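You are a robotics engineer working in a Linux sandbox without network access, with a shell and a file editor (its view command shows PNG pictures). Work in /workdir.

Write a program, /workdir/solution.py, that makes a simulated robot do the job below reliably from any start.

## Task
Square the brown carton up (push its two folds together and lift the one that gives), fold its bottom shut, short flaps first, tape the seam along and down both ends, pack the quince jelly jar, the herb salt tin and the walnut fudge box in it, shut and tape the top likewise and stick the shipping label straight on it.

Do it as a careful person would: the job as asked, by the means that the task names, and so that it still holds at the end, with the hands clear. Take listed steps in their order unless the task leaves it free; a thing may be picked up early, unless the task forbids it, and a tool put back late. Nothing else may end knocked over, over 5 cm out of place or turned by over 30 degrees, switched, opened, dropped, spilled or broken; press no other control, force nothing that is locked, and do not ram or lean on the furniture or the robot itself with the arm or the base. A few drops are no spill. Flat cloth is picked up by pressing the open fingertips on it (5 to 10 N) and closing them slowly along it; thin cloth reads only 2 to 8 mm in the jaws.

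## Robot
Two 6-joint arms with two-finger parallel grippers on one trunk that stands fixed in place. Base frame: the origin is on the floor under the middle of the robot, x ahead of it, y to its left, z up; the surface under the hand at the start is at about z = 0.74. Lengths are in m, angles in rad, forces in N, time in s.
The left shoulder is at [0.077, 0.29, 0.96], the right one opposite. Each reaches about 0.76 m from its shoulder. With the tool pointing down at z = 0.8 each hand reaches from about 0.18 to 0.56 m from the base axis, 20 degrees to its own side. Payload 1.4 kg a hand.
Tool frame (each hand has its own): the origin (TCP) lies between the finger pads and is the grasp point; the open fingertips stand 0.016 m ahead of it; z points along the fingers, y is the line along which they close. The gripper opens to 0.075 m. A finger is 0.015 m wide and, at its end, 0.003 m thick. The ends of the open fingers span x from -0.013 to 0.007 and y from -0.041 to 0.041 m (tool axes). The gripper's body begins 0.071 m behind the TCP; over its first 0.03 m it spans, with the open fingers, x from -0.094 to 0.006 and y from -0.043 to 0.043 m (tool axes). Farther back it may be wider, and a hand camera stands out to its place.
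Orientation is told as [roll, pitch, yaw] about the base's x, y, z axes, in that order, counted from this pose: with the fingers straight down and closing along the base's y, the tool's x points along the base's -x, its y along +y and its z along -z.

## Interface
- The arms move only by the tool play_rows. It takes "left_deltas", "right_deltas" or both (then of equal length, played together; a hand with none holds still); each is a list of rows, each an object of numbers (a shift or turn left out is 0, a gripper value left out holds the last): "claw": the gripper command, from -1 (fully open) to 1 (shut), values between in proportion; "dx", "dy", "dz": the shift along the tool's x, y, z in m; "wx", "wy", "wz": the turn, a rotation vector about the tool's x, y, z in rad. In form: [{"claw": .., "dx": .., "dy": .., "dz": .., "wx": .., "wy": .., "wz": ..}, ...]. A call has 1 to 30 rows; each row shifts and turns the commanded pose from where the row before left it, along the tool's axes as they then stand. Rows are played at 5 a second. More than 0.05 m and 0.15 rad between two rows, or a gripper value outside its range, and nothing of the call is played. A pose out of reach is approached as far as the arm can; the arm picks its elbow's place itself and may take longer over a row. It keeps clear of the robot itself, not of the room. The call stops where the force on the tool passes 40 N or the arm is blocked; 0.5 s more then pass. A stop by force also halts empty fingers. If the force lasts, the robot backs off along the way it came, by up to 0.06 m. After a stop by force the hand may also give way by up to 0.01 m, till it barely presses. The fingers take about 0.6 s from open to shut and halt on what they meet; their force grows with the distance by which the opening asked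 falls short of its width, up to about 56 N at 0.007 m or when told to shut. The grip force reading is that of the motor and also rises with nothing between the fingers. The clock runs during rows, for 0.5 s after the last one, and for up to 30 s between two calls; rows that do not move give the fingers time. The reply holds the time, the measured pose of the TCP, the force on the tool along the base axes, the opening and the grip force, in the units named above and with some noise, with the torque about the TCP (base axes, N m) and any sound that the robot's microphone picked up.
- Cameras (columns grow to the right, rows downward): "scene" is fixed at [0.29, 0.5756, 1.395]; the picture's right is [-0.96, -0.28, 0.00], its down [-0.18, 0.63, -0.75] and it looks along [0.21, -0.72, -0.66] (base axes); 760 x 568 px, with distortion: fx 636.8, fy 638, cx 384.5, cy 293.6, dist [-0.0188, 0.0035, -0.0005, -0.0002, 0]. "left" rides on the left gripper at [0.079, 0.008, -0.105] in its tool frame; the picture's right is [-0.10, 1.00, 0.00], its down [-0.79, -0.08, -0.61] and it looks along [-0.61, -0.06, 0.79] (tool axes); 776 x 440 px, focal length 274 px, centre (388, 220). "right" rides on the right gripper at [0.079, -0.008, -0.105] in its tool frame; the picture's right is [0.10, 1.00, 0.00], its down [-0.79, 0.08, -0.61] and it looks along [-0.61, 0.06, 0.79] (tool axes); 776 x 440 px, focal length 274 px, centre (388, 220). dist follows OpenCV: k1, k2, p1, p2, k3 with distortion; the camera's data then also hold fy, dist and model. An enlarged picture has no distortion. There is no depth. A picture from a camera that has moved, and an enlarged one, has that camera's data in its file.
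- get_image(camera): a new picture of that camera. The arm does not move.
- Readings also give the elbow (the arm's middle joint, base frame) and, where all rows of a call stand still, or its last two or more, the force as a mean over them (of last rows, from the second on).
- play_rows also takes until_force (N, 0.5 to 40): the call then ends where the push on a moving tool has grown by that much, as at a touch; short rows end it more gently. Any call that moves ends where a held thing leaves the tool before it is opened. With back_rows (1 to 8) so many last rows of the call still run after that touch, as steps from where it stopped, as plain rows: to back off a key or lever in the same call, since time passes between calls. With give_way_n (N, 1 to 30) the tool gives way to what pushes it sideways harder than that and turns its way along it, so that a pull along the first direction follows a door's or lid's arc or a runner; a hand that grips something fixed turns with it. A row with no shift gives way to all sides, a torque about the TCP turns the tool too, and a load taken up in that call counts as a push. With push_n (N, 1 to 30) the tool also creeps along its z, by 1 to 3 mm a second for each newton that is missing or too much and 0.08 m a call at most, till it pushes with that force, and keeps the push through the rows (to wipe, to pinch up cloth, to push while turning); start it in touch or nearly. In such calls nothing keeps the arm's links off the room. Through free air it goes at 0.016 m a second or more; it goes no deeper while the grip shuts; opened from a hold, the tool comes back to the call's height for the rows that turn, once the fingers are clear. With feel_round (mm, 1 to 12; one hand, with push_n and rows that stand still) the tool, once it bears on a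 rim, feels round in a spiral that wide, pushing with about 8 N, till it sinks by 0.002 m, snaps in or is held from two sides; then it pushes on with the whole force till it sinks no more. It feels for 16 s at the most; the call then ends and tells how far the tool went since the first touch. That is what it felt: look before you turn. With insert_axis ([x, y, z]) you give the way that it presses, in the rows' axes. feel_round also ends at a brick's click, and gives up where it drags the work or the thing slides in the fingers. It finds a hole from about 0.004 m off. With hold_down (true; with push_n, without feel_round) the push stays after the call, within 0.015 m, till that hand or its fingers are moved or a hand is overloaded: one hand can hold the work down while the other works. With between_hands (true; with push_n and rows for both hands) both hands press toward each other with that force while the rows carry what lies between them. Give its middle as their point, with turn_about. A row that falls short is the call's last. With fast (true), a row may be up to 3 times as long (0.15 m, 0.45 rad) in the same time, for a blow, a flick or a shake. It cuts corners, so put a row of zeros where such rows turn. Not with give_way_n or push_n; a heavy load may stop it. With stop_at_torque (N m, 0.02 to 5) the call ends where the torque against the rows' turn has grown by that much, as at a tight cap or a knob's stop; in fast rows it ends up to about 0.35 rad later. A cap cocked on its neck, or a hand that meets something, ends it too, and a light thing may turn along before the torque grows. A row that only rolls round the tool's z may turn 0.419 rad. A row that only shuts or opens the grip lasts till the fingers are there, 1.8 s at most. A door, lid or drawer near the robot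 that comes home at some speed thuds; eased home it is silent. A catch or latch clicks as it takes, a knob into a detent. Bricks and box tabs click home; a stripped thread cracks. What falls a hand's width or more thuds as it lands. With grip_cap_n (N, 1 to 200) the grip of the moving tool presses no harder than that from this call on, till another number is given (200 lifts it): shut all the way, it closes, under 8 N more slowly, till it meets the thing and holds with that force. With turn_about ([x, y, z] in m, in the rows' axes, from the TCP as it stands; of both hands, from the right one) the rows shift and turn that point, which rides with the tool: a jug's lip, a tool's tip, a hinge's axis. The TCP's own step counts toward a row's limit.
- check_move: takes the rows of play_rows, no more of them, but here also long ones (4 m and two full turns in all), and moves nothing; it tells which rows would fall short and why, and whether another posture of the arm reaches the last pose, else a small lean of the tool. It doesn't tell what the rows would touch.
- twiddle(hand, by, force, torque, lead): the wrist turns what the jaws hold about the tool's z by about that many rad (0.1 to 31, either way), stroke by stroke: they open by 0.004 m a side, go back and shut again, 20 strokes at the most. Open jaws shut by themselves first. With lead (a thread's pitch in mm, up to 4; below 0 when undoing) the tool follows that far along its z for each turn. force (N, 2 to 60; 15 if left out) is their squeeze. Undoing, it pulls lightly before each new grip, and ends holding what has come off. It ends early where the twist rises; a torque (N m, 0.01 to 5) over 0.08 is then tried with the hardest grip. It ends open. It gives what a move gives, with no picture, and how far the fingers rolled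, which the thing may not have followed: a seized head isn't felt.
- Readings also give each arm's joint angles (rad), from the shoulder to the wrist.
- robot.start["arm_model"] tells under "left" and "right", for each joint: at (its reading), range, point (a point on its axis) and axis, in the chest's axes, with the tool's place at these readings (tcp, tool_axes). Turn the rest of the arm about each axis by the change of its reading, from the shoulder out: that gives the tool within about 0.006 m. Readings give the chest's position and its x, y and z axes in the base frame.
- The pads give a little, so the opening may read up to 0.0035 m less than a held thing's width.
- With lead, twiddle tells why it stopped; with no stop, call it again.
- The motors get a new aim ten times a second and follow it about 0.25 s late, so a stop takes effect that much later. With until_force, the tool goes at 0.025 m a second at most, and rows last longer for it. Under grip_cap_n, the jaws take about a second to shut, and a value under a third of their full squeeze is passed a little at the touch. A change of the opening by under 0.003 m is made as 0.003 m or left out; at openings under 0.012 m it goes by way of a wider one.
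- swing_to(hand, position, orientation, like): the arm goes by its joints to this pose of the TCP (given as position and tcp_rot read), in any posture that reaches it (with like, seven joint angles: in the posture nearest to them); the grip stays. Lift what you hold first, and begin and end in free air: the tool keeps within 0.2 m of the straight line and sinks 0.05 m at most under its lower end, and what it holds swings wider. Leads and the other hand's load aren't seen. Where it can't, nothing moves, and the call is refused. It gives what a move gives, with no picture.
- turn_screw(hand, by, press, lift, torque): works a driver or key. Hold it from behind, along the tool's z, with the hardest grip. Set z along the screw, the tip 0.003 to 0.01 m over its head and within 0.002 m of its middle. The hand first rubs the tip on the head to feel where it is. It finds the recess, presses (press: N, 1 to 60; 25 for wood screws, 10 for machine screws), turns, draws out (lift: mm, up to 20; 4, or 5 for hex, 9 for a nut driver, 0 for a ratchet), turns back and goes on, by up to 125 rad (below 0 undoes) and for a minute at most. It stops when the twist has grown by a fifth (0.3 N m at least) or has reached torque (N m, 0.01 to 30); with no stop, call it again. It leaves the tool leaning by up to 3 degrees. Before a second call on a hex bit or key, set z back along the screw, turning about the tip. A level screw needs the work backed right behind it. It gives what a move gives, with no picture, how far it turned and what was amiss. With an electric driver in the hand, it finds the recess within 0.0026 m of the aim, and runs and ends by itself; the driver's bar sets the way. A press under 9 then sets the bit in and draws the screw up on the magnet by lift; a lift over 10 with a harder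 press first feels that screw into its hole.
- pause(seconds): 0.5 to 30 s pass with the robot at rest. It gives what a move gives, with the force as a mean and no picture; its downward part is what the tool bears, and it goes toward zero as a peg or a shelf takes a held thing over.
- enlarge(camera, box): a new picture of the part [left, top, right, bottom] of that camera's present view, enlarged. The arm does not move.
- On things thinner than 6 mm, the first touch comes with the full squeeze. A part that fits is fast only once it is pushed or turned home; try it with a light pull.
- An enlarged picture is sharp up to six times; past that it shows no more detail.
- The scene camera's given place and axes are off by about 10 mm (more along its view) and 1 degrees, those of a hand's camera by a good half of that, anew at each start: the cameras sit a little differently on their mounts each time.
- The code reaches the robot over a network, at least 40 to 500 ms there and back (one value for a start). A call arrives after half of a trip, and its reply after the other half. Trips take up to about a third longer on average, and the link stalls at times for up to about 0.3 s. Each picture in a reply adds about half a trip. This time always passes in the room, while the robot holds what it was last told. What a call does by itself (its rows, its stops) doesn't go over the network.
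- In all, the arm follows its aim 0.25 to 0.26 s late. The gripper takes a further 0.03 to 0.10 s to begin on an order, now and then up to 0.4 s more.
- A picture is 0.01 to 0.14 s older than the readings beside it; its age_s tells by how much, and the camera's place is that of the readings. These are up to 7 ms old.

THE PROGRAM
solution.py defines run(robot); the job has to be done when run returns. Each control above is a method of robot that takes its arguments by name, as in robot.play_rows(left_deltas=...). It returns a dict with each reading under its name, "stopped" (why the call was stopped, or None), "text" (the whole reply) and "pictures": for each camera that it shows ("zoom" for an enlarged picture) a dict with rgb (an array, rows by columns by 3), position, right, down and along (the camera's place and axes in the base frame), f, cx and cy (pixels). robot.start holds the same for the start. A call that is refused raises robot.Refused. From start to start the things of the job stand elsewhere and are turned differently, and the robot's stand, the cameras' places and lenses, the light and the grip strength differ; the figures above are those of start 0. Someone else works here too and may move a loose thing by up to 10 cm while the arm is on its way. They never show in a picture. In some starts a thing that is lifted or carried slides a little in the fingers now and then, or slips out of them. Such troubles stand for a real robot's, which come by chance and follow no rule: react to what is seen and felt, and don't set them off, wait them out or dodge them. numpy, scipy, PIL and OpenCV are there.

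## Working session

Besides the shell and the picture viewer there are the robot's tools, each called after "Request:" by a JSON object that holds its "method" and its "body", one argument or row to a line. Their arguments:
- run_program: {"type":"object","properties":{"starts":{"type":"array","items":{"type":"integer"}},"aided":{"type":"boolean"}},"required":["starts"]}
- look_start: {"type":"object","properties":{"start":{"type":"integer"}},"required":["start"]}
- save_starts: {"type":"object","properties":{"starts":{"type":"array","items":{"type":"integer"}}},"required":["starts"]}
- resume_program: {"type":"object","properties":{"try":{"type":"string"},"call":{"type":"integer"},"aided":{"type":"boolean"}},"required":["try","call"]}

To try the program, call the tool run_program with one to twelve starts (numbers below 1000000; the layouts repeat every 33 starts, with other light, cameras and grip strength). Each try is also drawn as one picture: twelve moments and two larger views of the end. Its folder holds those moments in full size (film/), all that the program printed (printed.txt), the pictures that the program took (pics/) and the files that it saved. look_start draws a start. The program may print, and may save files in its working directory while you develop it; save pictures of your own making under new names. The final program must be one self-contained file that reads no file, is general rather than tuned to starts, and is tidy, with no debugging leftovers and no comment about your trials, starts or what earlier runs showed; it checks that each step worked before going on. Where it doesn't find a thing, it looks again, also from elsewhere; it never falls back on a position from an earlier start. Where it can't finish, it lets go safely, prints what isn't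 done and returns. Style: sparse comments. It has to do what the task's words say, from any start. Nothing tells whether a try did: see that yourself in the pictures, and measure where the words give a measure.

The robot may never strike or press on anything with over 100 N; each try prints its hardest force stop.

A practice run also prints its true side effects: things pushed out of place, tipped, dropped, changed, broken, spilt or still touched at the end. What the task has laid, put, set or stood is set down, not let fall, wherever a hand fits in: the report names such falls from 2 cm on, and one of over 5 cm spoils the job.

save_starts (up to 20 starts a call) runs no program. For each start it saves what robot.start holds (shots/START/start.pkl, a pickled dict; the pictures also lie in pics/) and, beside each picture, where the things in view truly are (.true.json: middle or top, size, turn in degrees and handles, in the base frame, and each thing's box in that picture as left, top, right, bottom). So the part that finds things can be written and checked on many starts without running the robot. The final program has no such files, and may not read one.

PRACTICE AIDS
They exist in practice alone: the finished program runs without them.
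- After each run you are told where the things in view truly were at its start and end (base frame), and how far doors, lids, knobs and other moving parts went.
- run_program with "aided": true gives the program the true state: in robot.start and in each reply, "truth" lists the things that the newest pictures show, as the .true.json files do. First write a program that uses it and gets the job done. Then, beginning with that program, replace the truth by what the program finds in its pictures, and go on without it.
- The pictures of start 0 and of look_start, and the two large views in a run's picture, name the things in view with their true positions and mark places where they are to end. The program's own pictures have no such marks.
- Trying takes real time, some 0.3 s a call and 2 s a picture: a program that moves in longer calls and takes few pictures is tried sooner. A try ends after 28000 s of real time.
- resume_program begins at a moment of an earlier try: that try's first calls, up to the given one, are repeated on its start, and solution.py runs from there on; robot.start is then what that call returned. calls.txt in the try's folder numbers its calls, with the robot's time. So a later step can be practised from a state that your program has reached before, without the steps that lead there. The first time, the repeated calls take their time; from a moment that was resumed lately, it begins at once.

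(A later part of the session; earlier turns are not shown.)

```bash
cd /workdir && cat src/b_arm.py src/c_rig.py
```

```text
# ---------------------------------------------------------------- the arms

LOW = np.array([-2.583, -1.536, 0.035, -1.536, 0.035, -2.059])
HIGH = np.array([3.019, 2.059, 3.054, 1.536, 3.107, 2.059])
STIFFNESS = np.array([80, 80, 80, 10, 10, 10.0])
UPPER, FORE, BEND, WRIST = 0.264, 0.2523, 0.2402, 0.0737
FLANGE = np.array([0.0442, 0.0, 0.1665])
DOWN = np.diag([-1.0, 1.0, -1.0])
TIP = np.array([0.003, 0.0, 0.016])
OPEN = 0.075
LINK_POINTS = (np.linspace(.55, 1, 4), [1], np.linspace(.16, 1, 6), [.5, 1], [1])


def base_of(hand):
    return np.array([0.06, -0.3 * SIDE[hand], 0.96])


def chain(hand, q):
    """Tool pose, points along the arm from the shoulder to the wrist's motor, and the elbow's two sides."""
    s = SIDE[hand]
    q = np.moveaxis(q, -1, 0)
    H = rz(s * q[0])
    shoulder = base_of(hand) + H[..., 0] * 0.02
    elbow = shoulder + (H @ ry(q[1]))[..., 2] * UPPER
    wrist = elbow + (H @ ry(q[1] + q[2] - BEND))[..., 2] * FORE
    F = H @ ry(q[1] + q[2] + q[3])
    end = wrist + F[..., 2] * WRIST
    R = F @ rx(s * (q[4] - np.pi / 2)) @ rz(s * q[5])
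    forearm = elbow - (H @ ry(q[1] + q[2]))[..., 0] * FORE * np.sin(BEND)
    joints = (shoulder, elbow, forearm, wrist, end, end - F[..., 0] * 0.058)
    return pose(R, end + R @ FLANGE), joints, (elbow - H[..., 1] * 0.028, elbow + H[..., 1] * 0.028)


def fk(hand, q):
    return chain(hand, q)[0]


def ik(hand, T):
    """Joint angles, and how far they stay from their limits."""
    s, R = SIDE[hand], T[..., :3, :3]
    d = T[..., :3, 3] - R @ FLANGE - base_of(hand)
    swing = np.arctan2(d[..., 1], d[..., 0])
    Q = rz(-swing) @ R
    yaw = np.arcsin(np.clip(-Q[..., 1, 2], -1, 1))
    pitch = wrap(np.arctan2(Q[..., 0, 2], Q[..., 2, 2]) - 2.3) + 2.3
    M = rx(-yaw) @ ry(-pitch) @ Q
    r = np.hypot(d[..., 0], d[..., 1]) - 0.02 - WRIST * np.sin(pitch)
    z = d[..., 2] - WRIST * np.cos(pitch)
    span = np.hypot(r, z)
    bend = np.arccos(np.clip((span ** 2 - UPPER ** 2 - FORE ** 2) / (2 * UPPER * FORE), -1, 1))
    lean = np.arctan2(r, z) - np.arctan2(FORE * np.sin(bend), UPPER + FORE * np.cos(bend))
    q = np.stack([s * swing, lean, bend + BEND, pitch - lean - bend - BEND, s * yaw + np.pi / 2,
                  s * np.arctan2(M[..., 1, 0], M[..., 0, 0])], -1)
    return q, np.minimum(np.minimum(q - LOW, HIGH - q).min(-1), (UPPER + FORE - span) * 10)


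def levers(hand, q, point):
    """How a point of the tool moves with each joint."""
    P = apply(fk(hand, q[..., None, :] + np.r_[np.zeros((1, 6)), np.eye(6)] * 1e-6), point)
    return (P[..., 1:, :] - P[..., :1, :]) / 1e-6


def leaning(hand, q, push, point=TIP):
    """The angles that have to be asked of the soft joints for a push at q."""
    return q + levers(hand, q, point) @ push / STIFFNESS


# Sections of a finger: z, least x and thickness.
SECTIONS = np.array([[.016, -.002, .003], [0, -.018, .005], [-.02, -.038, .012], [-.037, -.057, .02],
                     [-.052, -.093, .025], [-.066, -.093, .025]])


def finger_points():
    points = []
    for z in (.016, .008, 0, -.008, -.016, -.025, -.034, -.043, -.052, -.064):
        x, thick = (np.interp(-z, -SECTIONS[:, 0], SECTIONS[:, k]) for k in (1, 2))
        points += [[u, y, z] for u in np.linspace(x, .007, 2 + int((.007 - x) / .016)) for y in (0, thick)]
    return np.array(points)


FINGER = finger_points()
PALM = np.vstack([shell([-.095, -.042, -.086], [.007, .042, -.062], .018),
                  rings([-.044, 0], .029, np.arange(-.1, -.2, -.02), 10),
                  shell([.077, -.019, -.132], [.099, .019, -.11], .02),
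                  [[x, 0, -.122] for x in np.arange(-.01, .08, .015)]])
SLAB = box(np.eye(4), [-.3, -.39, .8], [.163, .39, .896])
# The robot refuses a commanded pose that meets its own body; solids called 'told' are held against that pose.
FIXTURES = {'table': box(np.eye(4), [.2, -1, .6], [1.2, 1, TABLE]), 'slab': SLAB, 'told slab': SLAB,
            **{f'told {hand} base': cylinder(shift(base_of(hand)), .065, -.07, .05) for hand in HANDS}}
REST = {'left': fk('left', np.array([.3, -.75, 1.8, 1.3, 1.57, -.3])),
        'right': fk('right', np.array([.15, -.6, 1.85, 1.3, 1.57, .3]))}


def hand_points(width):
    finger = FINGER + EY * width / 2
    return np.vstack([finger, finger * [1, -1, 1], PALM])


def palm_solids(T, face):
    return [box(T, [-.095, -.042, -.086], [.007, .042, face]), box(T, [-.015, -.019, -.132], [.099, .019, -.11]),
            cylinder(T @ shift([-.044, 0, 0]), .03, -.2, -.08)]


def arm_solids(hand, q, width, footing=np.eye(4), cuts=(.016, 0, -.02, -.052)):
    T, joints, elbow = chain(hand, q)
    T, joints, elbow = footing @ T, apply(footing, joints), apply(footing, elbow)
    solids = [rod(a, b, .042) for a, b in [*zip(joints, joints[1:]), elbow]] + palm_solids(T, cuts[-1])
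    for z0, z1 in zip(cuts, cuts[1:]):
        x, thick = (np.interp(-max(z1, z0 - 0.017), -SECTIONS[:, 0], SECTIONS[:, k]) for k in (1, 2))
        solids += [box(T, [x, s * width / 2, z0], [.007, s * (width / 2 + thick), z1]) for s in (-1, 1)]
    return {f'{hand} arm {k}': solid for k, solid in enumerate(solids)}


def told(solids):
    return {'told ' + name: solid for name, solid in solids.items()}


def orientations(count=6000):
    """Rotations spread evenly (a super-Fibonacci spiral)."""
    k = np.arange(count) + 0.5
    r, s = np.sqrt(k / count), np.sqrt(1 - k / count)
    a, b = 2 * np.pi * k / np.sqrt(2), 2 * np.pi * k / 1.533751168755204
    return Rotation.from_quat(np.c_[r * np.sin(a), r * np.cos(a), s * np.sin(b), s * np.cos(b)]).as_matrix()


ORIENTATIONS = orientations()
WOBBLES = np.random.default_rng(0).normal(size=(60, 3))


def variants(R, *turns, weight=0.3):
    """R turned about each of the given axes by up to so many degrees either way, and a cost for each."""
    options = np.reshape(R, (-1, 3, 3))
    cost = np.zeros(len(options))
    for axis, most in turns:
        angles = rad(np.linspace(-most, most, 1 + 2 * min(7, round(most / 6))))
        options = (rotv(angles[:, None] * unit(axis))[:, None] @ options).reshape(-1, 3, 3)
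        cost = np.hypot(weight * angles[:, None] * (45 / most) ** 0.5, cost).ravel()
    return options, cost


class Limb:
    """Plans for one arm. Its links stand off the motors' angles by the offsets, and its base by the footing."""

    def __init__(self, hand):
        self.hand = hand
        self.adjust(np.zeros(6), np.eye(4))

    def adjust(self, offsets, footing):
        self.offsets, self.footing = offsets, footing
        self.low, self.high = LOW + np.maximum(offsets, 0), HIGH + np.minimum(offsets, 0)

    def tool(self, q):
        return self.footing @ fk(self.hand, q)

    def solve(self, T):
        """The links' angles, and how far they and the motors stay from their limits."""
        q, margin = ik(self.hand, inv(self.footing) @ T)
        return q, np.minimum(margin, np.minimum(q - self.low, self.high - q).min(-1))

    def angles(self, T):
        return self.solve(T)[0]

    def within_reach(self, T, margin=0.12):
        """The pose, with the tool tipped away from the shoulder as far as the wrist needs it."""
        across = unit(np.cross(T[:3, 3] - base_of(self.hand), EZ))
        tipped = pose(rotv(rad(np.arange(0, 60, 2.0))[:, None] * across) @ T[:3, :3], T[:3, 3])
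        return tipped[np.argmax(np.minimum(self.solve(tipped)[1], margin))]

    def solids(self, T, width, push=0 * EZ):
        """The arm with its tool at T, as it stands and as it is told to."""
        q = self.angles(T)
        return {**arm_solids(self.hand, q, width, self.footing),
                **told(arm_solids(self.hand, leaning(self.hand, q, push) - self.offsets, width))}

    def clearance(self, q, points, solids, grace=0.0, most=0.03, lean=0.0):
        """Least distance of the arm and of the tool's points from the solids, for each row of q."""
        def away(q, footing, names, most):
            T, joints, elbow = chain(self.hand, q)
            links = [a + (b - a) * t for a, b, span in zip(joints, joints[1:], LINK_POINTS) for t in span]
            T, links, least = footing @ T, apply(footing, np.stack([*elbow, *links], 1)), np.full(len(q), most)
            middle = apply(T, points.mean(0))
            for name in names:
                if name != f'told {self.hand} base':
                    least = np.minimum(least, distance(solids[name], links).min(1) - .042)
                near = np.flatnonzero(distance(solids[name], middle) < radius + least)
                if len(near):
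                    gaps = distance(solids[name], apply(T[near], points)) + grace
                    least[near] = np.minimum(least[near], gaps.min(1))
            return least

        radius = np.linalg.norm(points - points.mean(0), axis=1).max()
        guarded = {name for name in solids if name.startswith('told')}
        refused = away(q + lean - self.offsets, np.eye(4), guarded, most)
        return np.minimum(away(q, self.footing, solids.keys() - guarded, most), (refused + .006) * most / (most + .006))

    def best_of(self, options, stages, points, cost=0.0, room=0.012, grace=0.0):
        """The best way to hold the tool, and its merit (1 at best).

        stages: (frame, solids[, push]); the tool stands at frame @ option in each.
        """
        q, margin = self.solve(np.array([stage[0] for stage in stages])[:, None] @ options)
        lean = np.zeros(q.shape)
        for k, stage in enumerate(stages):
            if len(stage) > 2:
                lean[k] = leaning(self.hand, q[k], stage[2]) - q[k]
                margin[k] = np.minimum(margin[k], self.solve(self.tool(q[k] + lean[k]))[1] + 0.15)
        reach = np.minimum(margin.min(0) / 0.3, 1)
        reach[np.abs(np.diff(q, axis=0)).max((0, 2), initial=0) > 2.5] = -1
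        cost = np.broadcast_to(cost, reach.shape)
        order = np.argsort(cost - reach)
        best = (-np.inf, 0, -9.0)
        for part in np.array_split(order, 1 + len(order) // 24):
            merit = reach[part].copy()
            for k, (_, solids, *_) in enumerate(stages):
                alive = np.flatnonzero((merit - cost[part] > best[0]) & (merit > 0))
                if len(alive):
                    free = self.clearance(q[k, part[alive]], points, solids, grace, room, lean[k, part[alive]])
                    merit[alive] = np.minimum(merit[alive], free / room)
            k = np.argmax(merit - cost[part])
            if merit[k] - cost[part[k]] > best[0]:
                best = (merit[k] - cost[part[k]], part[k], merit[k])
        return best[1], best[2]

    def select(self, what, options, stages, points, cost=0.0, room=0.012):
        k, merit = self.best_of(options, stages, points, cost, room)
        need(merit > 0.1, f'the {self.hand} hand finds no way to {what}')
        return k

    def choose(self, what, stages, cost):
        """The best way to touch the origins of the stages' frames with the shut fingertips."""
        points, options = hand_points(0), ORIENTATIONS
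        grace = np.maximum(0, 0.02 - 0.4 * np.linalg.norm(points - TIP, axis=1))
        for spread in (0.1, 0.04, None):
            options = options[cost(options) < 1]
            holds = pose(options, -options @ TIP)
            k, merit = self.best_of(holds, stages, points, cost(options), 0.02, grace)
            if spread:
                options = options[k] @ rotv(np.r_[np.zeros((1, 3)), WOBBLES * spread])
        need(merit > 0.1, f'the {self.hand} hand finds no way to {what}')
        return holds[k]


def route(arm, start, goal, points, solids, room=0.022):
    """Joint angles that lead from start to goal clear of the solids, or None."""
    def ahead(q):
        """How far the wrist stays from the shoulder's upright axis, and the tool from the trunk."""
        wrist = np.sin(np.cumsum(q[:, 1:4], 1) - [0, BEND, 0]) @ [UPPER, FORE, WRIST] + 0.02
        return np.array([wrist.min(), arm.tool(q)[:, 0, 3].min()])

    def free(a, b):
        q = a + (b - a) * np.linspace(0, 1, 2 + int(np.abs((b - a) * [2, 2, 2, 1, 1, .5]).max() / .05))[1:, None]
        away = np.abs(q[:, None] - ends).max(-1)
        wanted = np.minimum(room, (tight + 0.04 * np.maximum(away - 0.1, 0)).min(1))
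        return (arm.clearance(q, points, solids) >= wanted).all() and (ahead(q) > least).all()

    ends = np.array([start, goal])
    tight = np.minimum(room, arm.clearance(ends, points, solids) - 0.002)
    least = np.minimum([0.025, 0.17], ahead(ends) - 0.01)
    if free(start, goal):
        return [start, goal]
    random = np.random.default_rng(1)
    trees = [[start], [goal]]
    parents = [[None], [None]]

    def grow(side, target, steps):
        k = int(np.argmin(np.linalg.norm(np.array(trees[side]) - target, axis=1)))
        for _ in range(steps):
            d = target - trees[side][k]
            step = trees[side][k] + d * min(1, 0.3 / max(np.linalg.norm(d), 1e-9))
            if not free(trees[side][k], step):
                break
            trees[side].append(step)
            parents[side].append(k)
            k = len(trees[side]) - 1
            if np.allclose(step, target):
                return k, True
        return k, False

    for turn in range(1500):
        side = turn % 2
        middle = start + (goal - start) * random.random() + [0, -.2, -.1, 0, 0, 0]
        target = np.clip(middle + random.normal(size=6) * min(.7, .25 + turn / 300), arm.low + .12, arm.high - .12)
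        target[2] = max(target[2], BEND + 0.35)
        k = grow(side, target, 2)[0]
        j, met = grow(1 - side, trees[side][k], 20)
        if met:
            halves = []
            for tree, parent, i in zip(trees, parents, (j, k) if side else (k, j)):
                halves.append([])
                while i is not None:
                    halves[-1].append(tree[i])
                    i = parent[i]
            path = halves[0][::-1] + halves[1][1:]
            for _ in range(2):
                short, i = [start], 0
                while i < len(path) - 1:
                    i = next((j for j in range(len(path) - 1, i + 1, -1) if free(path[i], path[j])), i + 1)
                    short.append(path[i])
                path = [a + (b - a) * t for a, b in zip(short, short[1:]) for t in (0, .3, .7)] + [goal]
            return short
    return None
# ---------------------------------------------------------------- moving

FRICTION = np.array([.006, .005, .007, .01, .012, .012])
BEARING = np.array([1, 2.7, 2.2, 1, 1, 1])
PLAY = np.array([.003, .0025, .0015, .0015, .002, .002])
FLEX, HAND_WEIGHT, HAND_CENTRE = 0.1, 12.0, np.array([-.035, 0, -.1])


def timed(poses, step, turn):
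    """Poses along a path, one a row, with a gentle start and end."""
    ends = np.r_[0, np.cumsum([max(d / step, a / turn, 1e-6) for d, a in map(gap, poses, poses[1:])])]
    for n in range(1, 999):
        k = np.arange(n)
        speed = np.minimum(1, np.minimum((k + 1) / 2, (n - k) ** 1.5 / 8))
        if speed.sum() >= ends[-1] or (n >= 3 and ends[-1] < 0.3):
            break
    places = np.interp(np.cumsum(speed) / speed.sum() * ends[-1], ends, np.arange(len(ends)))
    pieces = np.minimum(places.astype(int), len(poses) - 2)
    return [between(poses[i], poses[i + 1], t - i) for i, t in zip(pieces, places)]


class Arm(Limb):
    """One arm: turns wanted true poses and pushes into rows, allowing for offsets, friction and give."""

    def __init__(self, hand, reading):
        super().__init__(hand)
        self.point, self.mount, self.lag = TIP, np.eye(4), np.zeros(6)
        self.note(reading)
        self.carry()
        self.jaws = self.width
        self.lens = inv(self.read) @ camera_pose(reading['pictures'][hand])
        self.sync()

    def note(self, reading):
        roll, pitch, yaw = reading[self.hand + '_tcp_rot']
        self.read = pose(rz(yaw) @ ry(pitch) @ rx(roll) @ DOWN, reading[self.hand + '_position'])
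        self.width = reading[self.hand + '_width']

    def sync(self):
        self.trim, self.push = np.zeros(6), np.zeros(3)
        self.command, self.aim, self.doubt = self.read, self.now(), 1.0

    def state(self):
        return self.command, self.aim, self.lag, self.trim, self.push

    def restore(self, state):
        self.command, self.aim, self.lag, self.trim, self.push = state

    def realign(self):
        """After a free move, corrects the running sum of the rows by where the arm has come to rest."""
        if not self.weight:
            q = ik(self.hand, self.read)[0]
            self.command, self.doubt = between(self.command, fk(self.hand, q + self.drag(q)), self.doubt), 0.3

    def carry(self, points=(), weight=0.0, centre=TIP, held=None):
        """Notes a load: its shape and weight, and in held its name and the tool's pose on it."""
        self.load, self.weight, self.centre, self.held = np.reshape(points, (-1, 3)), weight, centre, held
        self.held_width = self.width

    def lost_load(self):
        return self.held is not None and self.width < self.held_width - 0.012

    def points(self):
        return np.vstack([hand_points(self.jaws), self.load])

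    def give(self, q, push):
        """How far the motors yield to the push and the load."""
        return leaning(self.hand, q, push, self.point) + leaning(self.hand, q, EZ * self.weight, self.centre) - 2 * q

    def own(self, q):
        return leaning(self.hand, q, EZ * HAND_WEIGHT, HAND_CENTRE) - q

    def slack(self, q, push):
        """How far the motors stand from the links."""
        return FLEX * (self.give(q, push) + self.own(q)) + self.lag * PLAY - self.offsets

    def drag(self, q):
        """How far friction and weight keep the motors from their command."""
        own = self.own(q)
        return self.lag * (FRICTION + 0.11 * np.abs(own * BEARING + self.give(q, self.push))) + 0.06 * own

    def joints(self):
        q = ik(self.hand, self.read)[0]
        return q - self.slack(q, self.push)

    def now(self):
        return self.tool(self.joints())

    def asked(self, T, push):
        """The angles to ask for, so that the tool stands at T and pushes so."""
        q = self.angles(T)
        return q + self.give(q, push) + self.slack(q, push)

    def row(self, T):
        q = self.angles(T)
        step = q - self.angles(self.aim)
        self.aim = T
        self.lag = np.clip(self.lag + step / 0.002, -1, 1)
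        self.trim = self.trim * np.exp(-np.abs(step) / 0.05)
        D = inv(self.command) @ fk(self.hand, self.asked(T, self.push) + self.drag(q) + self.trim)
        v = np.r_[D[:3, 3], logr(D[:3, :3])]
        v /= max(1, np.linalg.norm(v[:3]) / 0.0499, np.linalg.norm(v[3:]) / 0.1499)
        self.command = nudge(self.command, v)
        return dict(zip(('dx', 'dy', 'dz', 'wx', 'wy', 'wz'), map(float, v)))


class Rig:
    """Both arms, and the solids that they have to keep clear of."""

    def __init__(self, robot):
        self.robot = robot
        self.arms = {hand: Arm(hand, robot.start) for hand in HANDS}
        self.things, self.sounds = {}, []
        self.scene, self.scene_fix = robot.start['pictures']['scene'], np.eye(4)

    def __getitem__(self, hand):
        return self.arms[hand]

    def call(self, name, **arguments):
        reply = getattr(self.robot, name)(**arguments)
        if 'left_position' in reply:
            for arm in self.arms.values():
                arm.note(reply)
        self.sounds += re.findall(r'\b(?:rip|snap)\b', reply['text'])
        return reply

    def solids(self, hand=None, without=(), **more):
        """All known solids; with a hand, those of the other arm too."""
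        solids = dict(FIXTURES)
        for thing, parts in {**self.things, **more}.items():
            if thing not in without:
                solids.update({f'{thing} {name}': part for name, part in parts.items()})
        if hand:
            other = self[other_of(hand)]
            solids.update(arm_solids(other.hand, other.angles(other.aim), other.jaws, other.footing))
            solids.update(told(arm_solids(other.hand, ik(other.hand, other.command)[0], other.jaws)))
            if len(other.load):
                solids['load'] = box(other.aim, other.load.min(0), other.load.max(0))
        return solids

    def view(self, camera, around=None, margin=0.002):
        """A new picture. That of the scene is enlarged to the part that holds the given points."""
        if camera == 'scene':
            size = np.array(self.scene['rgb'].shape[1::-1])
            middle, half = size / 2, size / 2
            if around is not None:
                Y = apply(inv(self.scene_fix @ camera_pose(self.scene)), around)
                pixels = Y[:, :2] / Y[:, 2:] * self.scene['f'] + [self.scene['cx'], self.scene['cy']]
                half = half * np.clip((np.ptp(pixels, axis=0) / size).max(), 0.25, 1)
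                middle = np.clip((pixels.min(0) + pixels.max(0)) / 2, half, size - half)
            corners = [int(v) for v in np.r_[middle - half, middle + half]]
            data = self.call('enlarge', camera=camera, box=corners)['pictures']['zoom']
            T = self.scene_fix @ camera_pose(data)
        else:
            data, arm = self.call('get_image', camera=camera)['pictures'][camera], self[camera]
            arm.read = camera_pose(data) @ inv(arm.lens)
            T = arm.now() @ arm.mount @ arm.lens
        return View(camera, data, T, self.blockers(T[:3, 3], margin))

    def blockers(self, eye, margin=0.002):
        """The solids of the robot that may stand in a camera's way."""
        solids = []
        for hand, arm in self.arms.items():
            body = arm_solids(hand, arm.joints(), arm.width, arm.footing, np.linspace(.016, -.06, 12))
            solids += grown(body, margin).values()
            if len(arm.load):
                solids.append(box(arm.now(), arm.load.min(0), arm.load.max(0)))
        return [solid for solid in solids if distance(solid, eye) > 0.012]

    def play(self, paths, jaws=None, pushes=None, late=False, **options):
        """Follows a pose a row with each hand, while its push goes over to the one given."""
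        count = max(map(len, paths.values()))
        pushes = {hand: push if np.ndim(push) == 2 else np.linspace(self[hand].push, push, count + 1)[1:]
                  for hand, push in (pushes or {}).items()}
        for hand, path in paths.items():
            need(self[hand].solve(np.array(path))[1].min() > -0.02, f'the {hand} hand cannot reach')
        jaws = {hand: np.atleast_1d(widths) for hand, widths in (jaws or {}).items()}
        for hand, widths in jaws.items():
            self[hand].jaws = widths[-1]
        first = 0
        while first < count:
            rows, states = {hand + '_deltas': [] for hand in paths}, [{hand: self[hand].state() for hand in paths}]
            for i in range(first, min(count, first + 30)):
                for hand, path in paths.items():
                    arm = self[hand]
                    if hand in pushes:
                        arm.push = pushes[hand][min(i, len(pushes[hand]) - 1)]
                    row = arm.row(path[min(i, len(path) - 1)])
                    if hand in jaws and (not late or i >= len(path) - 4):
                        row['claw'] = float(np.clip(1 - 2 * jaws[hand][min(i, len(jaws[hand]) - 1)] / OPEN, -1, 1))
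                    rows[hand + '_deltas'].append(row)
                states.append({hand: self[hand].state() for hand in paths})
            reply = self.call('play_rows', **rows, **options)
            if reply['stopped']:
                first += self.stopped(reply['stopped'], states, jaws)
                count = max(count, first + 2)
            else:
                first += self.played(reply['text'], states)
            need(not any(arm.lost_load() for arm in self.arms.values()), 'a thing slipped out of the fingers')

    def played(self, text, states):
        """How many rows were played: one that falls short is the last, and it may only do so by a little."""
        shorts = re.findall(r'(\w+) hand out of reach.*?row (\d+).*?short by ([\d.]+) m and ([\d.]+) rad', text)
        row = min((int(found[1]) for found in shorts), default=len(states) - 1)
        for hand, state in states[row].items():
            self[hand].restore(state)
        for hand, _, *short in shorts:
            arm, before, short = self[hand], states[row - 1][hand][0], np.array(short, float)
            missed = short @ [1, .1] / (np.dot(gap(arm.command, before), [1, .1]) + 1e-9)
            arm.command = between(arm.command, before, min(1, missed))
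            if (short > [0.025, 0.14]).any():
                arm.aim = arm.now()
                raise Failed(f'the {hand} hand fell short')
        return row

    def stopped(self, reason, states, jaws):
        """The row to go on from, if all that stopped the call was that something touched by both fingers left them."""
        found = re.search(r'row (\d+) \((\w+) hand\): the held thing left', reason)
        if found and self[found[2]].held:
            self[found[2]].held_width = np.inf
        elif found and not any(self[hand].push.any() for hand in HANDS if hand not in states[0]):
            arm, row = self[found[2]], int(found[1])
            if not len(arm.load) and (arm.hand in jaws or arm.jaws > 0.001):
                for hand, state in states[row].items():
                    self[hand].restore((self[hand].read, *state[1:]))
                return row
        for arm in self.arms.values():
            arm.sync()
        raise Failed(f'the arm was stopped ({reason})')

    def move(self, step=0.035, turn=0.11, jaws=None, pushes=None, **goals):
        """Straight moves through the given pose or poses of each hand."""
        paths = {hand: timed([self[hand].aim, *np.reshape(goal, (-1, 4, 4))], step, turn)
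                 for hand, goal in goals.items()}
        self.play(paths, jaws, pushes)

    def together(self, goals, step=0.015, turn=0.09, jaws=None, pushes=None):
        """Like move, with the fingertips of both hands passing their poses at the same times."""
        ways = {hand: [T @ shift(TIP) for T in (self[hand].aim, *np.reshape(goal, (-1, 4, 4)))]
                for hand, goal in goals.items()}
        lengths = np.max([[max(d / step, a / turn) for d, a in map(gap, way, way[1:])] for way in ways.values()], 0)
        ends = np.r_[0, np.cumsum(lengths + 1e-6)]
        clock = [T[0, 3] for T in timed([np.eye(4), shift(EX * ends[-1])], 1, 1)]
        places = np.minimum(np.interp(clock, ends, np.arange(len(ends))), len(lengths) - 1e-9)
        self.play({hand: [between(way[int(t)], way[int(t) + 1], t % 1) @ shift(-TIP) for t in places]
                   for hand, way in ways.items()}, jaws, pushes)

    def press(self, rows=4, **pushes):
        self.play({hand: [self[hand].aim] * rows for hand in pushes}, pushes=pushes)

    def grip(self, hand, width, rows=1, **options):
        self.play({hand: [self[hand].aim] * rows}, {hand: width}, **options)

    def path_to(self, hand, goal, jaws, solids):
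        arm = self[hand]
        q, margin = arm.solve(goal)
        need(margin > 0, f'the {hand} hand cannot reach')
        points = np.vstack([arm.points(), hand_points(jaws)[:2 * len(FINGER)]])
        corners = route(arm, arm.angles(arm.aim), q, points, solids)
        need(corners, f'no free way for the {hand} hand')
        steps = [a + (b - a) * t for a, b in zip(corners, corners[1:]) for t in np.arange(12) / 12]
        return timed(list(arm.tool(np.array(steps + [q]))), 0.042, 0.13)

    def travel(self, jaws=None, without=(), **goals):
        """Takes the hands to their goals round all that is known, together where that is safe."""
        jaws = jaws or {}
        if len(goals) == 2:
            paths = {hand: self.path_to(hand, goal, jaws.get(hand, self[hand].jaws), self.solids(None, without))
                     for hand, goal in goals.items()}
            if self.apart(paths):
                self.sweep(paths, jaws)
                return
        for hand, goal in goals.items():
            path = self.path_to(hand, goal, jaws.get(hand, self[hand].jaws), self.solids(hand, without))
            self.sweep({hand: path}, jaws)

    def sweep(self, paths, jaws):
        self.play(paths, {hand: jaws[hand] for hand in paths if hand in jaws}, dict.fromkeys(paths, 0 * EZ), late=True)
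        for hand, path in paths.items():
            if len(path) > 4 and gap(self[hand].now(), self[hand].aim)[0] < 0.03:
                self[hand].realign()

    def apart(self, paths):
        arm = self['right']
        for i in range(max(map(len, paths.values()))):
            left, right = (paths[hand][min(i, len(paths[hand]) - 1)] for hand in HANDS)
            if arm.clearance(arm.angles(right)[None], arm.points(), self['left'].solids(left, OPEN))[0] < 0.025:
                return False
        return True

    def settle(self, *hands, tries=3, within=0.0022):
        """Takes out what friction has left of the way to the aim."""
        need(max(gap(self[h].now(), self[h].aim)[0] for h in hands) < 0.025, 'a hand is held up')
        for _ in range(tries):
            off = [h for h in hands if (np.array(gap(self[h].now(), self[h].aim)) > [within, 0.015]).any()]
            for arm in map(self.arms.get, off):
                miss = arm.angles(arm.aim) - arm.joints()
                onward = np.sign(miss) * arm.lag > 0.9
                large = np.abs(miss) > np.where(onward, 0.003, 0.004)
                arm.trim = np.where(large, np.where(onward, arm.trim + 0.65 * miss, -0.3 * miss), arm.trim)
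                arm.lag = np.where(large, np.sign(miss), arm.lag)
            if off:
                self.play({hand: [self[hand].aim] * 2 for hand in off})


def other_of(hand):
    return 'left' if hand == 'right' else 'right'
```

View /workdir/runs/110_start57/film.png

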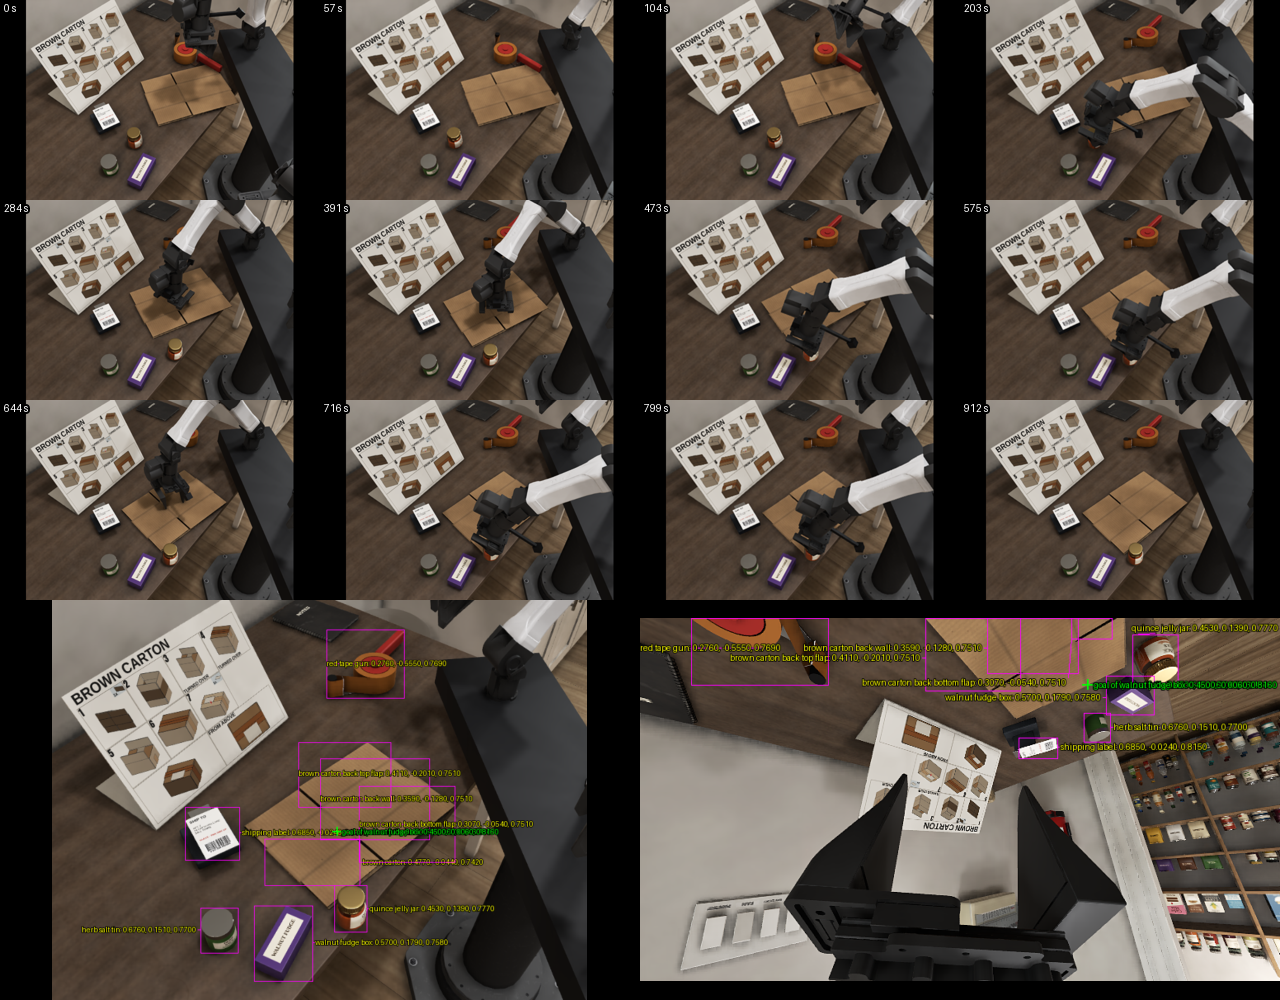

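```bash
cd /workdir && cat src/m_job.py && sed -n 1,110p src/k_tape.py && cat tmp/t85.py tmp/lab_solution.py
```

```text
# ---------------------------------------------------------------- the job

VISITS = (('right', [.3, .8, -.8]), ('left', [.3, -.8, -.7]), ('right', [.6, .2, -1]))


class Job(Rig):
    """The arms, and what is known of the things on the table."""

    def __init__(self, robot):
        super().__init__(robot)
        self.places, self.carton, self.outcomes, self.views = {}, None, (), []
        self.table = self.width = self.home = self.label = None
        self.movable = {'carton', 'gun', *GOODS}

    def survey(self):
        views, angles, scenes = look_around(self)
        flat = calibrate(self, views, angles)
        self.believe(Carton(planar(*flat), FLAT))
        parts = flat_carton(flat)
        for name, middle in (('gun', (.42, -.48)), *((name, (.47, .1)) for name in (*GOODS, 'label'))):
            x = find(views[::2], name, middle, 0.28)[0]
            x = fit(views, appearance(name), x, (.01, .01, .1), (.005, .003))[0]
            self.note(name, planar(*x))
            parts += appearance(name)(x)
        self.scene_fix = align_scene(scenes, parts, self.carton.middle())
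        self.table, self.width, self.things['others'] = map_table(views, self.things, self.carton.middle()[:2])

    def on_table(self, P):
        """How far the points lie inside the table's edges."""
        x, y, _ = np.moveaxis(apply(inv(self.table), P), -1, 0)
        return np.minimum(x, np.minimum(y, self.width - y))

    def room(self, P, without=()):
        """How far the points lie from all things."""
        return np.min([distance(solid, P) for name, solid in self.solids(None, without).items() if name != 'table'], 0)

    def believe(self, carton):
        self.carton, self.things['carton'] = carton, carton.solids()

    def note(self, name, T):
        if name == 'label':
            T = T @ pose(rz(np.pi * (T[0, 0] < 0)))
            self.things['sheet'] = {'': box(T, [-.06, -.042, .055], [.06, .042, .088])}
        self.places[name], self.things[name] = T, solids_of(name, T)

    def glance(self, around):
        """Views of the points from the scene camera, and from each hand that happens to have them in sight."""
        views = [self.view('scene', around)]
        for hand, arm in self.arms.items():
            Y = apply(inv(arm.now() @ arm.mount @ arm.lens), around)
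            if (np.abs(Y[:, :2]) < Y[:, 2:] * [1.3, .75]).all(1).mean() > 0.3:
                views.append(self.view(hand))
        return views

    def visit(self, hand, target, direction, distance):
        """A view of the target from a free hand, which then goes back; none if it cannot get there."""
        back = self[hand].aim
        if self[hand].push.any() or len(self[hand].load):
            return []
        try:
            self.travel(**{hand: view_pose(self, hand, target, direction, distance)})
        except Failed:
            return []
        view = self.view(hand)
        self.travel(**{hand: back})
        return [view]

    def see(self, name, hand, closely=False):
        """Finds a loose thing again, first where it was, then all round, from other sides and tipped over."""
        def search(look, radius):
            found, share = find(views, look, x[:2], radius)
            taken = any(distance(self.things[other][''], [*found[:2], TABLE + .02]) < 0.01
                        for other in GOODS if other != name and other in self.things and other in self.places)
            return found, share * (not taken), look

        look = 'lying ' + name if lies(self.places[name]) else name
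        T = self.places[name] @ inv(LYING.get(look, np.eye(4)))
        x, middle = np.r_[T[:2, 3], heading(T[:3, 0])], T[:3, 3] + EZ * 0.04
        views = self.visit(hand, middle, [.4, 0, -1], 0.22) if closely else [self.view(hand)]
        found, share = fit(views, appearance(look), x, (.02, .02, .2 if SYMMETRY[look] else 1e-6))[:2]
        for radius, side in ((.12, None), (.15, 0), (.25, .5), (.25, -.5)):
            if share > 0.5:
                break
            views += [self.view('scene', middle + shell([-radius] * 3, [radius] * 3, 1))] if side is None else \
                self.visit(hand, middle, [.4, side, -1], 0.36)
            looks = [look] if side is None else [look for look in (name, 'lying ' + name) if look in SYMMETRY]
            found, share, look = max((search(look, radius) for look in looks), key=lambda result: result[1])
        need(share > 0.35, f'the {name} is not to be seen')
        yaw = x[2] + (wrap(found[2] - x[2], SYMMETRY[look]) if SYMMETRY[look] else 0)
        self.note(name, planar(*found[:2], yaw) @ LYING.get(look, np.eye(4)))
        return self.places[name]

    def see_carton(self, *guesses):
        """Finds the carton in one of the guessed states; looks from other sides as long as it is in doubt."""
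        P, middle = guesses[0].points(), guesses[0].middle()
        self.views = views = self.glance(middle + (P - middle) * 1.7)
        visits = iter(VISITS)
        while True:
            fits = [fit_carton(views, c, 0) for c in guesses]
            if len(fits) > 1 or fits[0][1] < 0.58:
                fits += [fit_carton(views, c, 0.13) for c in guesses]
            carton, share, error = max(fits, key=lambda found: found[1])
            self.debug_fit(views, guesses, 0, carton, share, error)
            if share > 0.42:
                self.believe(carton)
            if share > 0.53 and error < 0.0035:
                break
            target = carton.middle() if share > 0.42 else middle
            more = next(filter(None, (self.visit(hand, target, direction, 0.36) for hand, direction in visits)), None)
            if not more:
                break
            views += more
        need(share > 0.42, 'the carton is not to be seen as it should stand')
        return carton

    def expect(self, *outcomes):
        """Notes how the carton may come out of what the hands are about to do."""
        self.outcomes = outcomes

    def review(self):
        """Looks how the carton has come out."""
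        self.believe(self.outcomes[0])
        self.see_carton(*self.outcomes)

    def confirm(self, within=0.008):
        """Makes sure that the carton is still where the hands were sent."""
        before = self.carton.frame
        need((np.array(gap(self.see_carton(self.carton).frame, before)) < [within, 0.08]).all(), 'the carton has moved')
        return self.carton


def let_be(rig):
    """Sets down what is held, lets go of the carton and draws the hands back."""
    rig.things['carton'] = {(k, name): solid for k, c in enumerate([rig.carton, *rig.outcomes])
                            for name, solid in c.solids().items()}
    dropped = {arm.held[0]: hand for hand, arm in rig.arms.items() if arm.lost_load()}
    for name, hand in dropped.items():
        G = rig[hand].now() @ inv(rig[hand].held[1])
        rig.note(name, planar(*G[:2, 3], heading(G[:3, 0])))
        rig[hand].carry()
    for hand in sorted(HANDS, key=lambda hand: rig[hand].held is not None):
        arm = rig[hand]
        with suppress(Failed):
            rig.press(**{hand: 0 * EZ})
            if not arm.held:
                let_go(rig, hand, min(OPEN, arm.width + 0.025 * (arm.jaws < 0.001 < arm.width)))
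            rig.move(**{hand: raised(arm.aim, .05) if arm.held else raised(arm.aim, .01) @ shift(-EZ * .05)}, step=.02)
        with suppress(Failed):
            if arm.held:
                put_down(rig, hand, rig.places[arm.held[0]])
            rig.travel(**{hand: REST[hand]})
    for name, hand in dropped.items():
        with suppress(Failed):
            rig.see(name, hand, closely=True)
    if any(arm.lost_load() for arm in rig.arms.values()):
        let_be(rig)


def persist(rig, action, done=None, tries=5):
    """Repeats an action till its aim is seen to be reached, or it runs through; a hitch means a fresh start."""
    reason = 'it does not come out as it should'
    for _ in range(tries):
        if done and done(rig.carton):
            return
        try:
            rig.expect()
            action(rig)
            if not done:
                return
        except Failed as hitch:
            reason = str(hitch)
            rig.debug('HITCH ' + reason)
            print(f'Starting afresh, since {reason}.')
            let_be(rig)
            rig.see_carton(rig.carton, *rig.outcomes)
    need(done and done(rig.carton), reason)


def lay_flat_open(rig):
    C, flat = rig.carton.frame, flat_goal(rig)
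    if end_on(C):
        make_room(rig, flat, False, [Carton(between(C, flat, part), FLAT) for part in (.33, .67)])
        twist_flat(rig, flat)
        return
    sliding = sum(gap(flat, C)) > 0.001
    make_room(rig, flat, sliding)
    if sliding:
        slide_flat(rig, flat)
    open_up(rig)


def square(rig):
    def on_end(c):
        return abs(c.frame[2, 1]) > 0.7

    def next_step(rig):
        c = rig.carton
        if on_end(c) and at_spot(c, SPOT[False], 0.045, 30):
            square_up(rig)
        elif on_end(c):
            shift_carton(rig, SPOT[False])
        elif c.angle > rad(33):
            stand_up(rig)
            rig.mark('stood')
        else:
            lay_flat_open(rig)
            rig.mark('half')

    persist(rig, next_step, lambda c: on_end(c) and rad(85) < c.angle < rad(99), 16)


def straighten(rig, spot, *leeway):
    """Brings the carton to a spot, or as near to it as it will go."""
    with suppress(Failed):
        persist(rig, lambda rig: shift_carton(rig, spot), lambda c: at_spot(c, spot, *leeway), 3)


def in_place(action):
    """The action, done after the carton has been brought back to its spot, if it has strayed and is still open."""
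    def prepared(rig):
        place = SPOT[rig.carton.upright()], 0.022, 7
        if bend_of(rig.carton, FRONT) < 70 and not at_spot(rig.carton, *place):
            straighten(rig, *place)
            rig.travel(**REST)
        action(rig)
    return prepared


def shut(rig):
    def fold(rig):
        straighten(rig, *([SPOT[True]] if upright else [SQUARED, 0.022, 9]))
        if not fold_short_flaps(rig) and upright:
            splay(rig, FRONT)
            splay(rig, BACK)

    upright = rig.carton.upright()
    persist(rig, fold, lambda c: min(bend_of(c, flap) for flap in SHORTS) > 60)
    rig.mark('short%d' % upright)
    straighten(rig, SPOT[upright])
    persist(rig, in_place(bend_front_flap))
    persist(rig, in_place(bend_back_flap))


def seal(rig):
    try:
        persist(rig, in_place(tape))
    except Failed:
        if not (min(bend_of(rig.carton, flap) for flap in (FRONT, BACK)) > 85 and taped(rig)):
            raise


def pack(rig):
    straighten(rig, SPOT[True])
    for name in STOWAGE:
        persist(rig, lambda rig: stow(rig, name), lambda c: name not in rig.places)


def label(rig):
    persist(rig, stick_label)
    check_label(rig)


def finish(rig):
    persist(rig, return_gun, lambda c: (np.array(gap(rig.places['gun'], rig.home)) < [0.03, 0.3]).all())
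    rig.travel(**REST)


STEPS = [('look round', lambda rig: rig.survey()),
         ('lay the tape gun ready', lambda rig: persist(rig, stage_gun)),
         ('square the carton up', square),
         ('fold the bottom shut', shut),
         ('tape the bottom', seal),
         ('turn the carton over', lambda rig: persist(rig, turn_over, lambda c: turned_over(rig))),
         ('pack the goods', pack),
         ('fold the top shut', shut),
         ('tape the top', seal),
         ('stick the label on', label),
         ('put the tape gun back', finish)]


def run(robot):
    rig = Job(robot)
    for k, (_, step) in enumerate(STEPS):
        try:
            step(rig)
        except Exception as trouble:
            left = [name for name, _ in STEPS[k:]]
            with suppress(Exception):
                let_be(rig)
                finish(rig)
                left.pop()
            print(f'Stopped, since {trouble}. Not done: {", ".join(left) or "nothing"}.')
            return
    print('The carton is packed, taped and labelled.')
# ---------------------------------------------------------------- taping

# The roller's way: mm along the seam, mm over the lid, the handle's rise in degrees, N along, N up, and rows.
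FAR_HALF = np.array([
    (-150, -48, 82, 0, 0, 0), (-135, -48, 84, 0, 0, 3), (-120.5, -48, 84, 1.5, 0, 4), (-120.5, -48, 84, 5.5, .5, 5),
    (-120.5, -35, 84, 5.5, .8, 3), (-120.5, -24, 84, 5.5, .7, 3), (-120.5, -14, 84, 5.5, .5, 3),
    (-120.5, -14, 84, 1.5, .5, 3), (-118.5, 6, 84, 1.5, .3, 3), (-110, 9, 83, 1.5, -.5, 2), (-110, 8.4, 82, 2.7, -5, 3),
    (-110, 9, 82, 1, -.5, 3), (-97, 13, 80, 1, 0, 3), (-97, 12, 80, .5, -6, 3), (-70, 12, 74, .5, -6, 4)])
NEAR_HALF = np.array([
    FAR_HALF[-1], (0, 12, 56, .5, -6, 7), (50, 12, 48, .5, -6, 5), (98, 12, 43, .5, -6, 5), (100, 12, 42, .5, -2, 2),
    (110, 8.4, 42, 0, -1.5, 2), (110, 8.4, 42, -1.8, -5, 3), (111, 9, 41, 0, -1, 3), (121.5, 3, 39, 0, -.3, 2),
    (120.5, -13, 35, -1, -.3, 3), (120.5, -13, 35, -5.5, -.6, 4), (120.5, -23, 31, -5.5, -.8, 3),
    (120.5, -33, 30, -5.5, -.8, 3), (120.5, -43, 30, -5.5, -.8, 3)])
CUTS = np.array([NEAR_HALF[-1], *((120.5, -46, rise, -4.5, -.3, 3) for rise in range(38, 69, 6))])
BACKHAND = pose(ry(-rad(20)) @ axes(-EZ, EX), [-.045, -.017, .008]) @ shift(-TIP)
FOREHANDS = np.array([pose(ry(-rad(lean)) @ axes(-EZ, -EX), [x, -.017, up]) @ shift(-TIP) for lean, x, up in
                      [(0, -.043, .015), (5, -.043, .015), *((lean, -.06, .012) for lean in range(10, 36, 6))]])
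FOREHAND_COSTS = 0.4 * (np.arange(len(FOREHANDS)) < 2)


def gun_at(along, up, rise):
    """The gun's frame in the lid's."""
    R = ry(-rad(rise)) @ np.array([[-1.0, 0, 0], [0, 0, 1], [0, 1, 0]])
    return pose(R, np.array([along, 0, up]) / 1000) @ shift(-ROLLER)


def backhand_merit(rig, G):
    return rig['right'].best_of(BACKHAND[None], over(rig, 'gun', G), hand_points(.055), room=0.02)[1]


def reach_gun(rig):
    """Where the tape gun cannot be gripped as it lies, a fingertip swings its handle round toward the arm."""
    arm, hub = rig['right'], shift([.037, .0075, 0])
    for _ in range(6):
        G = rig.places['gun']
        askew = wrap(heading(G[:3, 3] - base_of('right')) - heading(G[:3, 0]))
        if askew < 1 and arm.best_of(FOREHANDS, over(rig, 'gun', G), hand_points(.055))[1] > 0.2:
            return G
        guns = G @ hub @ pose(rz(np.sign(askew) * rad([-12, 0, 18, 36]))) @ inv(hub)
        tips = guns @ shift([-.075, np.sign(askew) * .012 - .017, .026])
        stages = [(T, rig.solids(gun=solids_of('gun', gun))) for T, gun in zip(tips[1:], guns[1:])]
        stages += [(raised(tips[0], up), rig.solids()) for up in (0, .05)]
        path = tips @ arm.choose('swing the tape gun round', stages, lambda R: 0.4 * np.arccos(-R[:, 2, 2]))
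        rig.travel(right=raised(path[0], 0.05), jaws={'right': 0})
        rig.move(right=path, step=0.012)
        rig.note('gun', guns[-1])
        rig.move(right=[between(path[-1], path[-2], 0.5), raised(path[-2], 0.06)], step=0.02)
        rig.see('gun', 'right', closely=True)
    raise Failed('the tape gun lies out of reach')


def stage_gun(rig):
    """Lays the tape gun aside, turned so that the right hand can take it as it has to for taping."""
    G, points = reach_gun(rig), points_of('gun')
    x, y, yaw = grid(np.arange(.24, .53, .02), np.arange(-.74, -.5, .02), rad(np.arange(0, 61, 10)))
    spots = pose(rz(yaw), np.c_[x, y, 0 * x + TABLE])
    P = apply(spots, points[::2])
    busy = rings(SPOT[False], .2, [TABLE])
    if rig.carton.angle == FLAT:
        busy = np.vstack([busy, apply(flat_goal(rig), [[.3, -.1, 0], [.3, 0, 0], [.26, .12, 0]])])
    away = np.linalg.norm(P[:, :, None, :2] - busy[:, :2], axis=3).min((1, 2))
    deep = apply(inv(rig.table), P)[..., 0].max(1)  # the back of the table may hold things that do not show
    cost = 8 * np.maximum(0, 0.1 - away) + 3 * np.maximum(0, deep - 0.45) + np.hypot(x - .37, y + .66)
    cost += 99 * ((rig.on_table(apply(spots, [.03, 0, 0])) < 0.05) | (rig.room(P, ['gun']).min(1) < 0.02))
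    best = (-9, None, None)
    for k in np.argsort(cost)[:150]:
        if 1 - cost[k] > best[0] and (merit := backhand_merit(rig, spots[k])) > 0.3:
            stages = over(rig, 'gun', spots[k]) + over(rig, 'gun', G)
            j, other = rig['right'].best_of(FOREHANDS, stages, hand_points(.055), FOREHAND_COSTS)
            best = max(best, (min(merit, other) - cost[k], spots[k], j), key=lambda plan: plan[0])
    need(best[0] > -1, 'there is no room for the tape gun')
    pick_up(rig, 'right', 'gun', FOREHANDS, 0.1 * np.abs(np.arange(len(FOREHANDS)) - best[2]))
    if rig.home is None:
        rig.home = rig.places['gun']
    put_down(rig, 'right', best[1])
    rig.movable.discard('gun')


def clear_home(rig):
    """Where the carton stands in the tape gun's own place, a fingertip pushes it off."""
    c, P = rig.carton, apply(rig.home, points_of('gun'))
    wall = c.lid() @ pose(rz(np.pi), [.01, SHORT / 2 + CARD, -.06])
    onward, before = wall[:3, 1], wall @ shift(-EY * 0.02)
    ways = np.arange(0, 0.101, 0.01)[:, None] * onward
    gaps = np.min([distance(solid, P - ways[:, None]) for solid in c.solids().values()], (0, 2))
    way = ways[np.argmax(np.minimum(gaps, 0.025))]
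    if gaps[0] > 0.012 or not c.upright() or rig.room(c.points() + way, ['carton']).min() < 0.01:
        return
    moved = c.but(shift(way) @ c.frame)
    stages = [(before, rig.solids()), (wall, rig.solids()), (shift(way) @ wall, rig.solids(carton=moved.solids()))]
    H = rig['right'].choose('push the carton', stages, lambda R: 0.5 * np.arccos(R[:, 1, 2]))
    rig.travel(right=before @ H, jaws={'right': 0})
    rig.confirm(0.012)
    rig.expect(moved)
    rig.move(right=wall @ H, step=0.01, pushes={'right': onward * 2})
    rig.move(right=shift(way) @ wall @ H, step=0.01, pushes={'right': onward * 3})
    rig.move(right=before @ H, step=0.02, pushes={'right': 0 * EZ})
    rig.review()


def return_gun(rig):
    clear_home(rig)
    reach_gun(rig)
    stages = over(rig, 'gun', rig.home)
    merits = [rig['right'].best_of(H[None], stages, hand_points(.055))[1] for H in FOREHANDS]
    pick_up(rig, 'right', 'gun', FOREHANDS, FOREHAND_COSTS - merits)
    put_down(rig, 'right', rig.home)


def gun_sweep(rig, lid, H, legs, margin=0.0):
import sys,os; os.environ['DRY']='1'; sys.path.insert(0,'/workdir/dev')
from dry import Dummy
from lab import *
OPT['quiet']=True
g=start(Dummy(321),[0]); G=g.places['gun']; roll=solids_of('gun',np.eye(4))['roll']
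for up in (.012,.021):
    for x in (-.065,-.06,-.055,-.05,-.043):
        row=[]
        for p in (-4,0,4,7,10,16):
            H=pose(ry(-rad(p))@axes(-EZ,-EX),[x,-.017,up])@shift(-TIP)
            own=min(distance(roll,apply(H,hand_points(w))).min() for w in (.022,.055))
            row.append(f"{p}:{g['right'].best_of(H[None],over(g,'gun',G),hand_points(.055))[1]:.1f}/{own*1000:.0f}")
        print(up,x,*row)
a=g['right']; H=pose(ry(-rad(4))@axes(-EZ,-EX),[-.06,-.017,.02])@shift(-TIP)
for u in (0,.06):
    q=a.angles(raised(G@H,u))[None]; print(q.round(2),{k:round(float(d)*1000) for k,v in g.solids(None,['gun']).items() if (d:=a.clearance(q,hand_points(.055),{k:v})[0])<.014})
import sys; sys.path.insert(0,'/workdir/dev')
from lab import *
def run(robot): start(robot,range(11))
```

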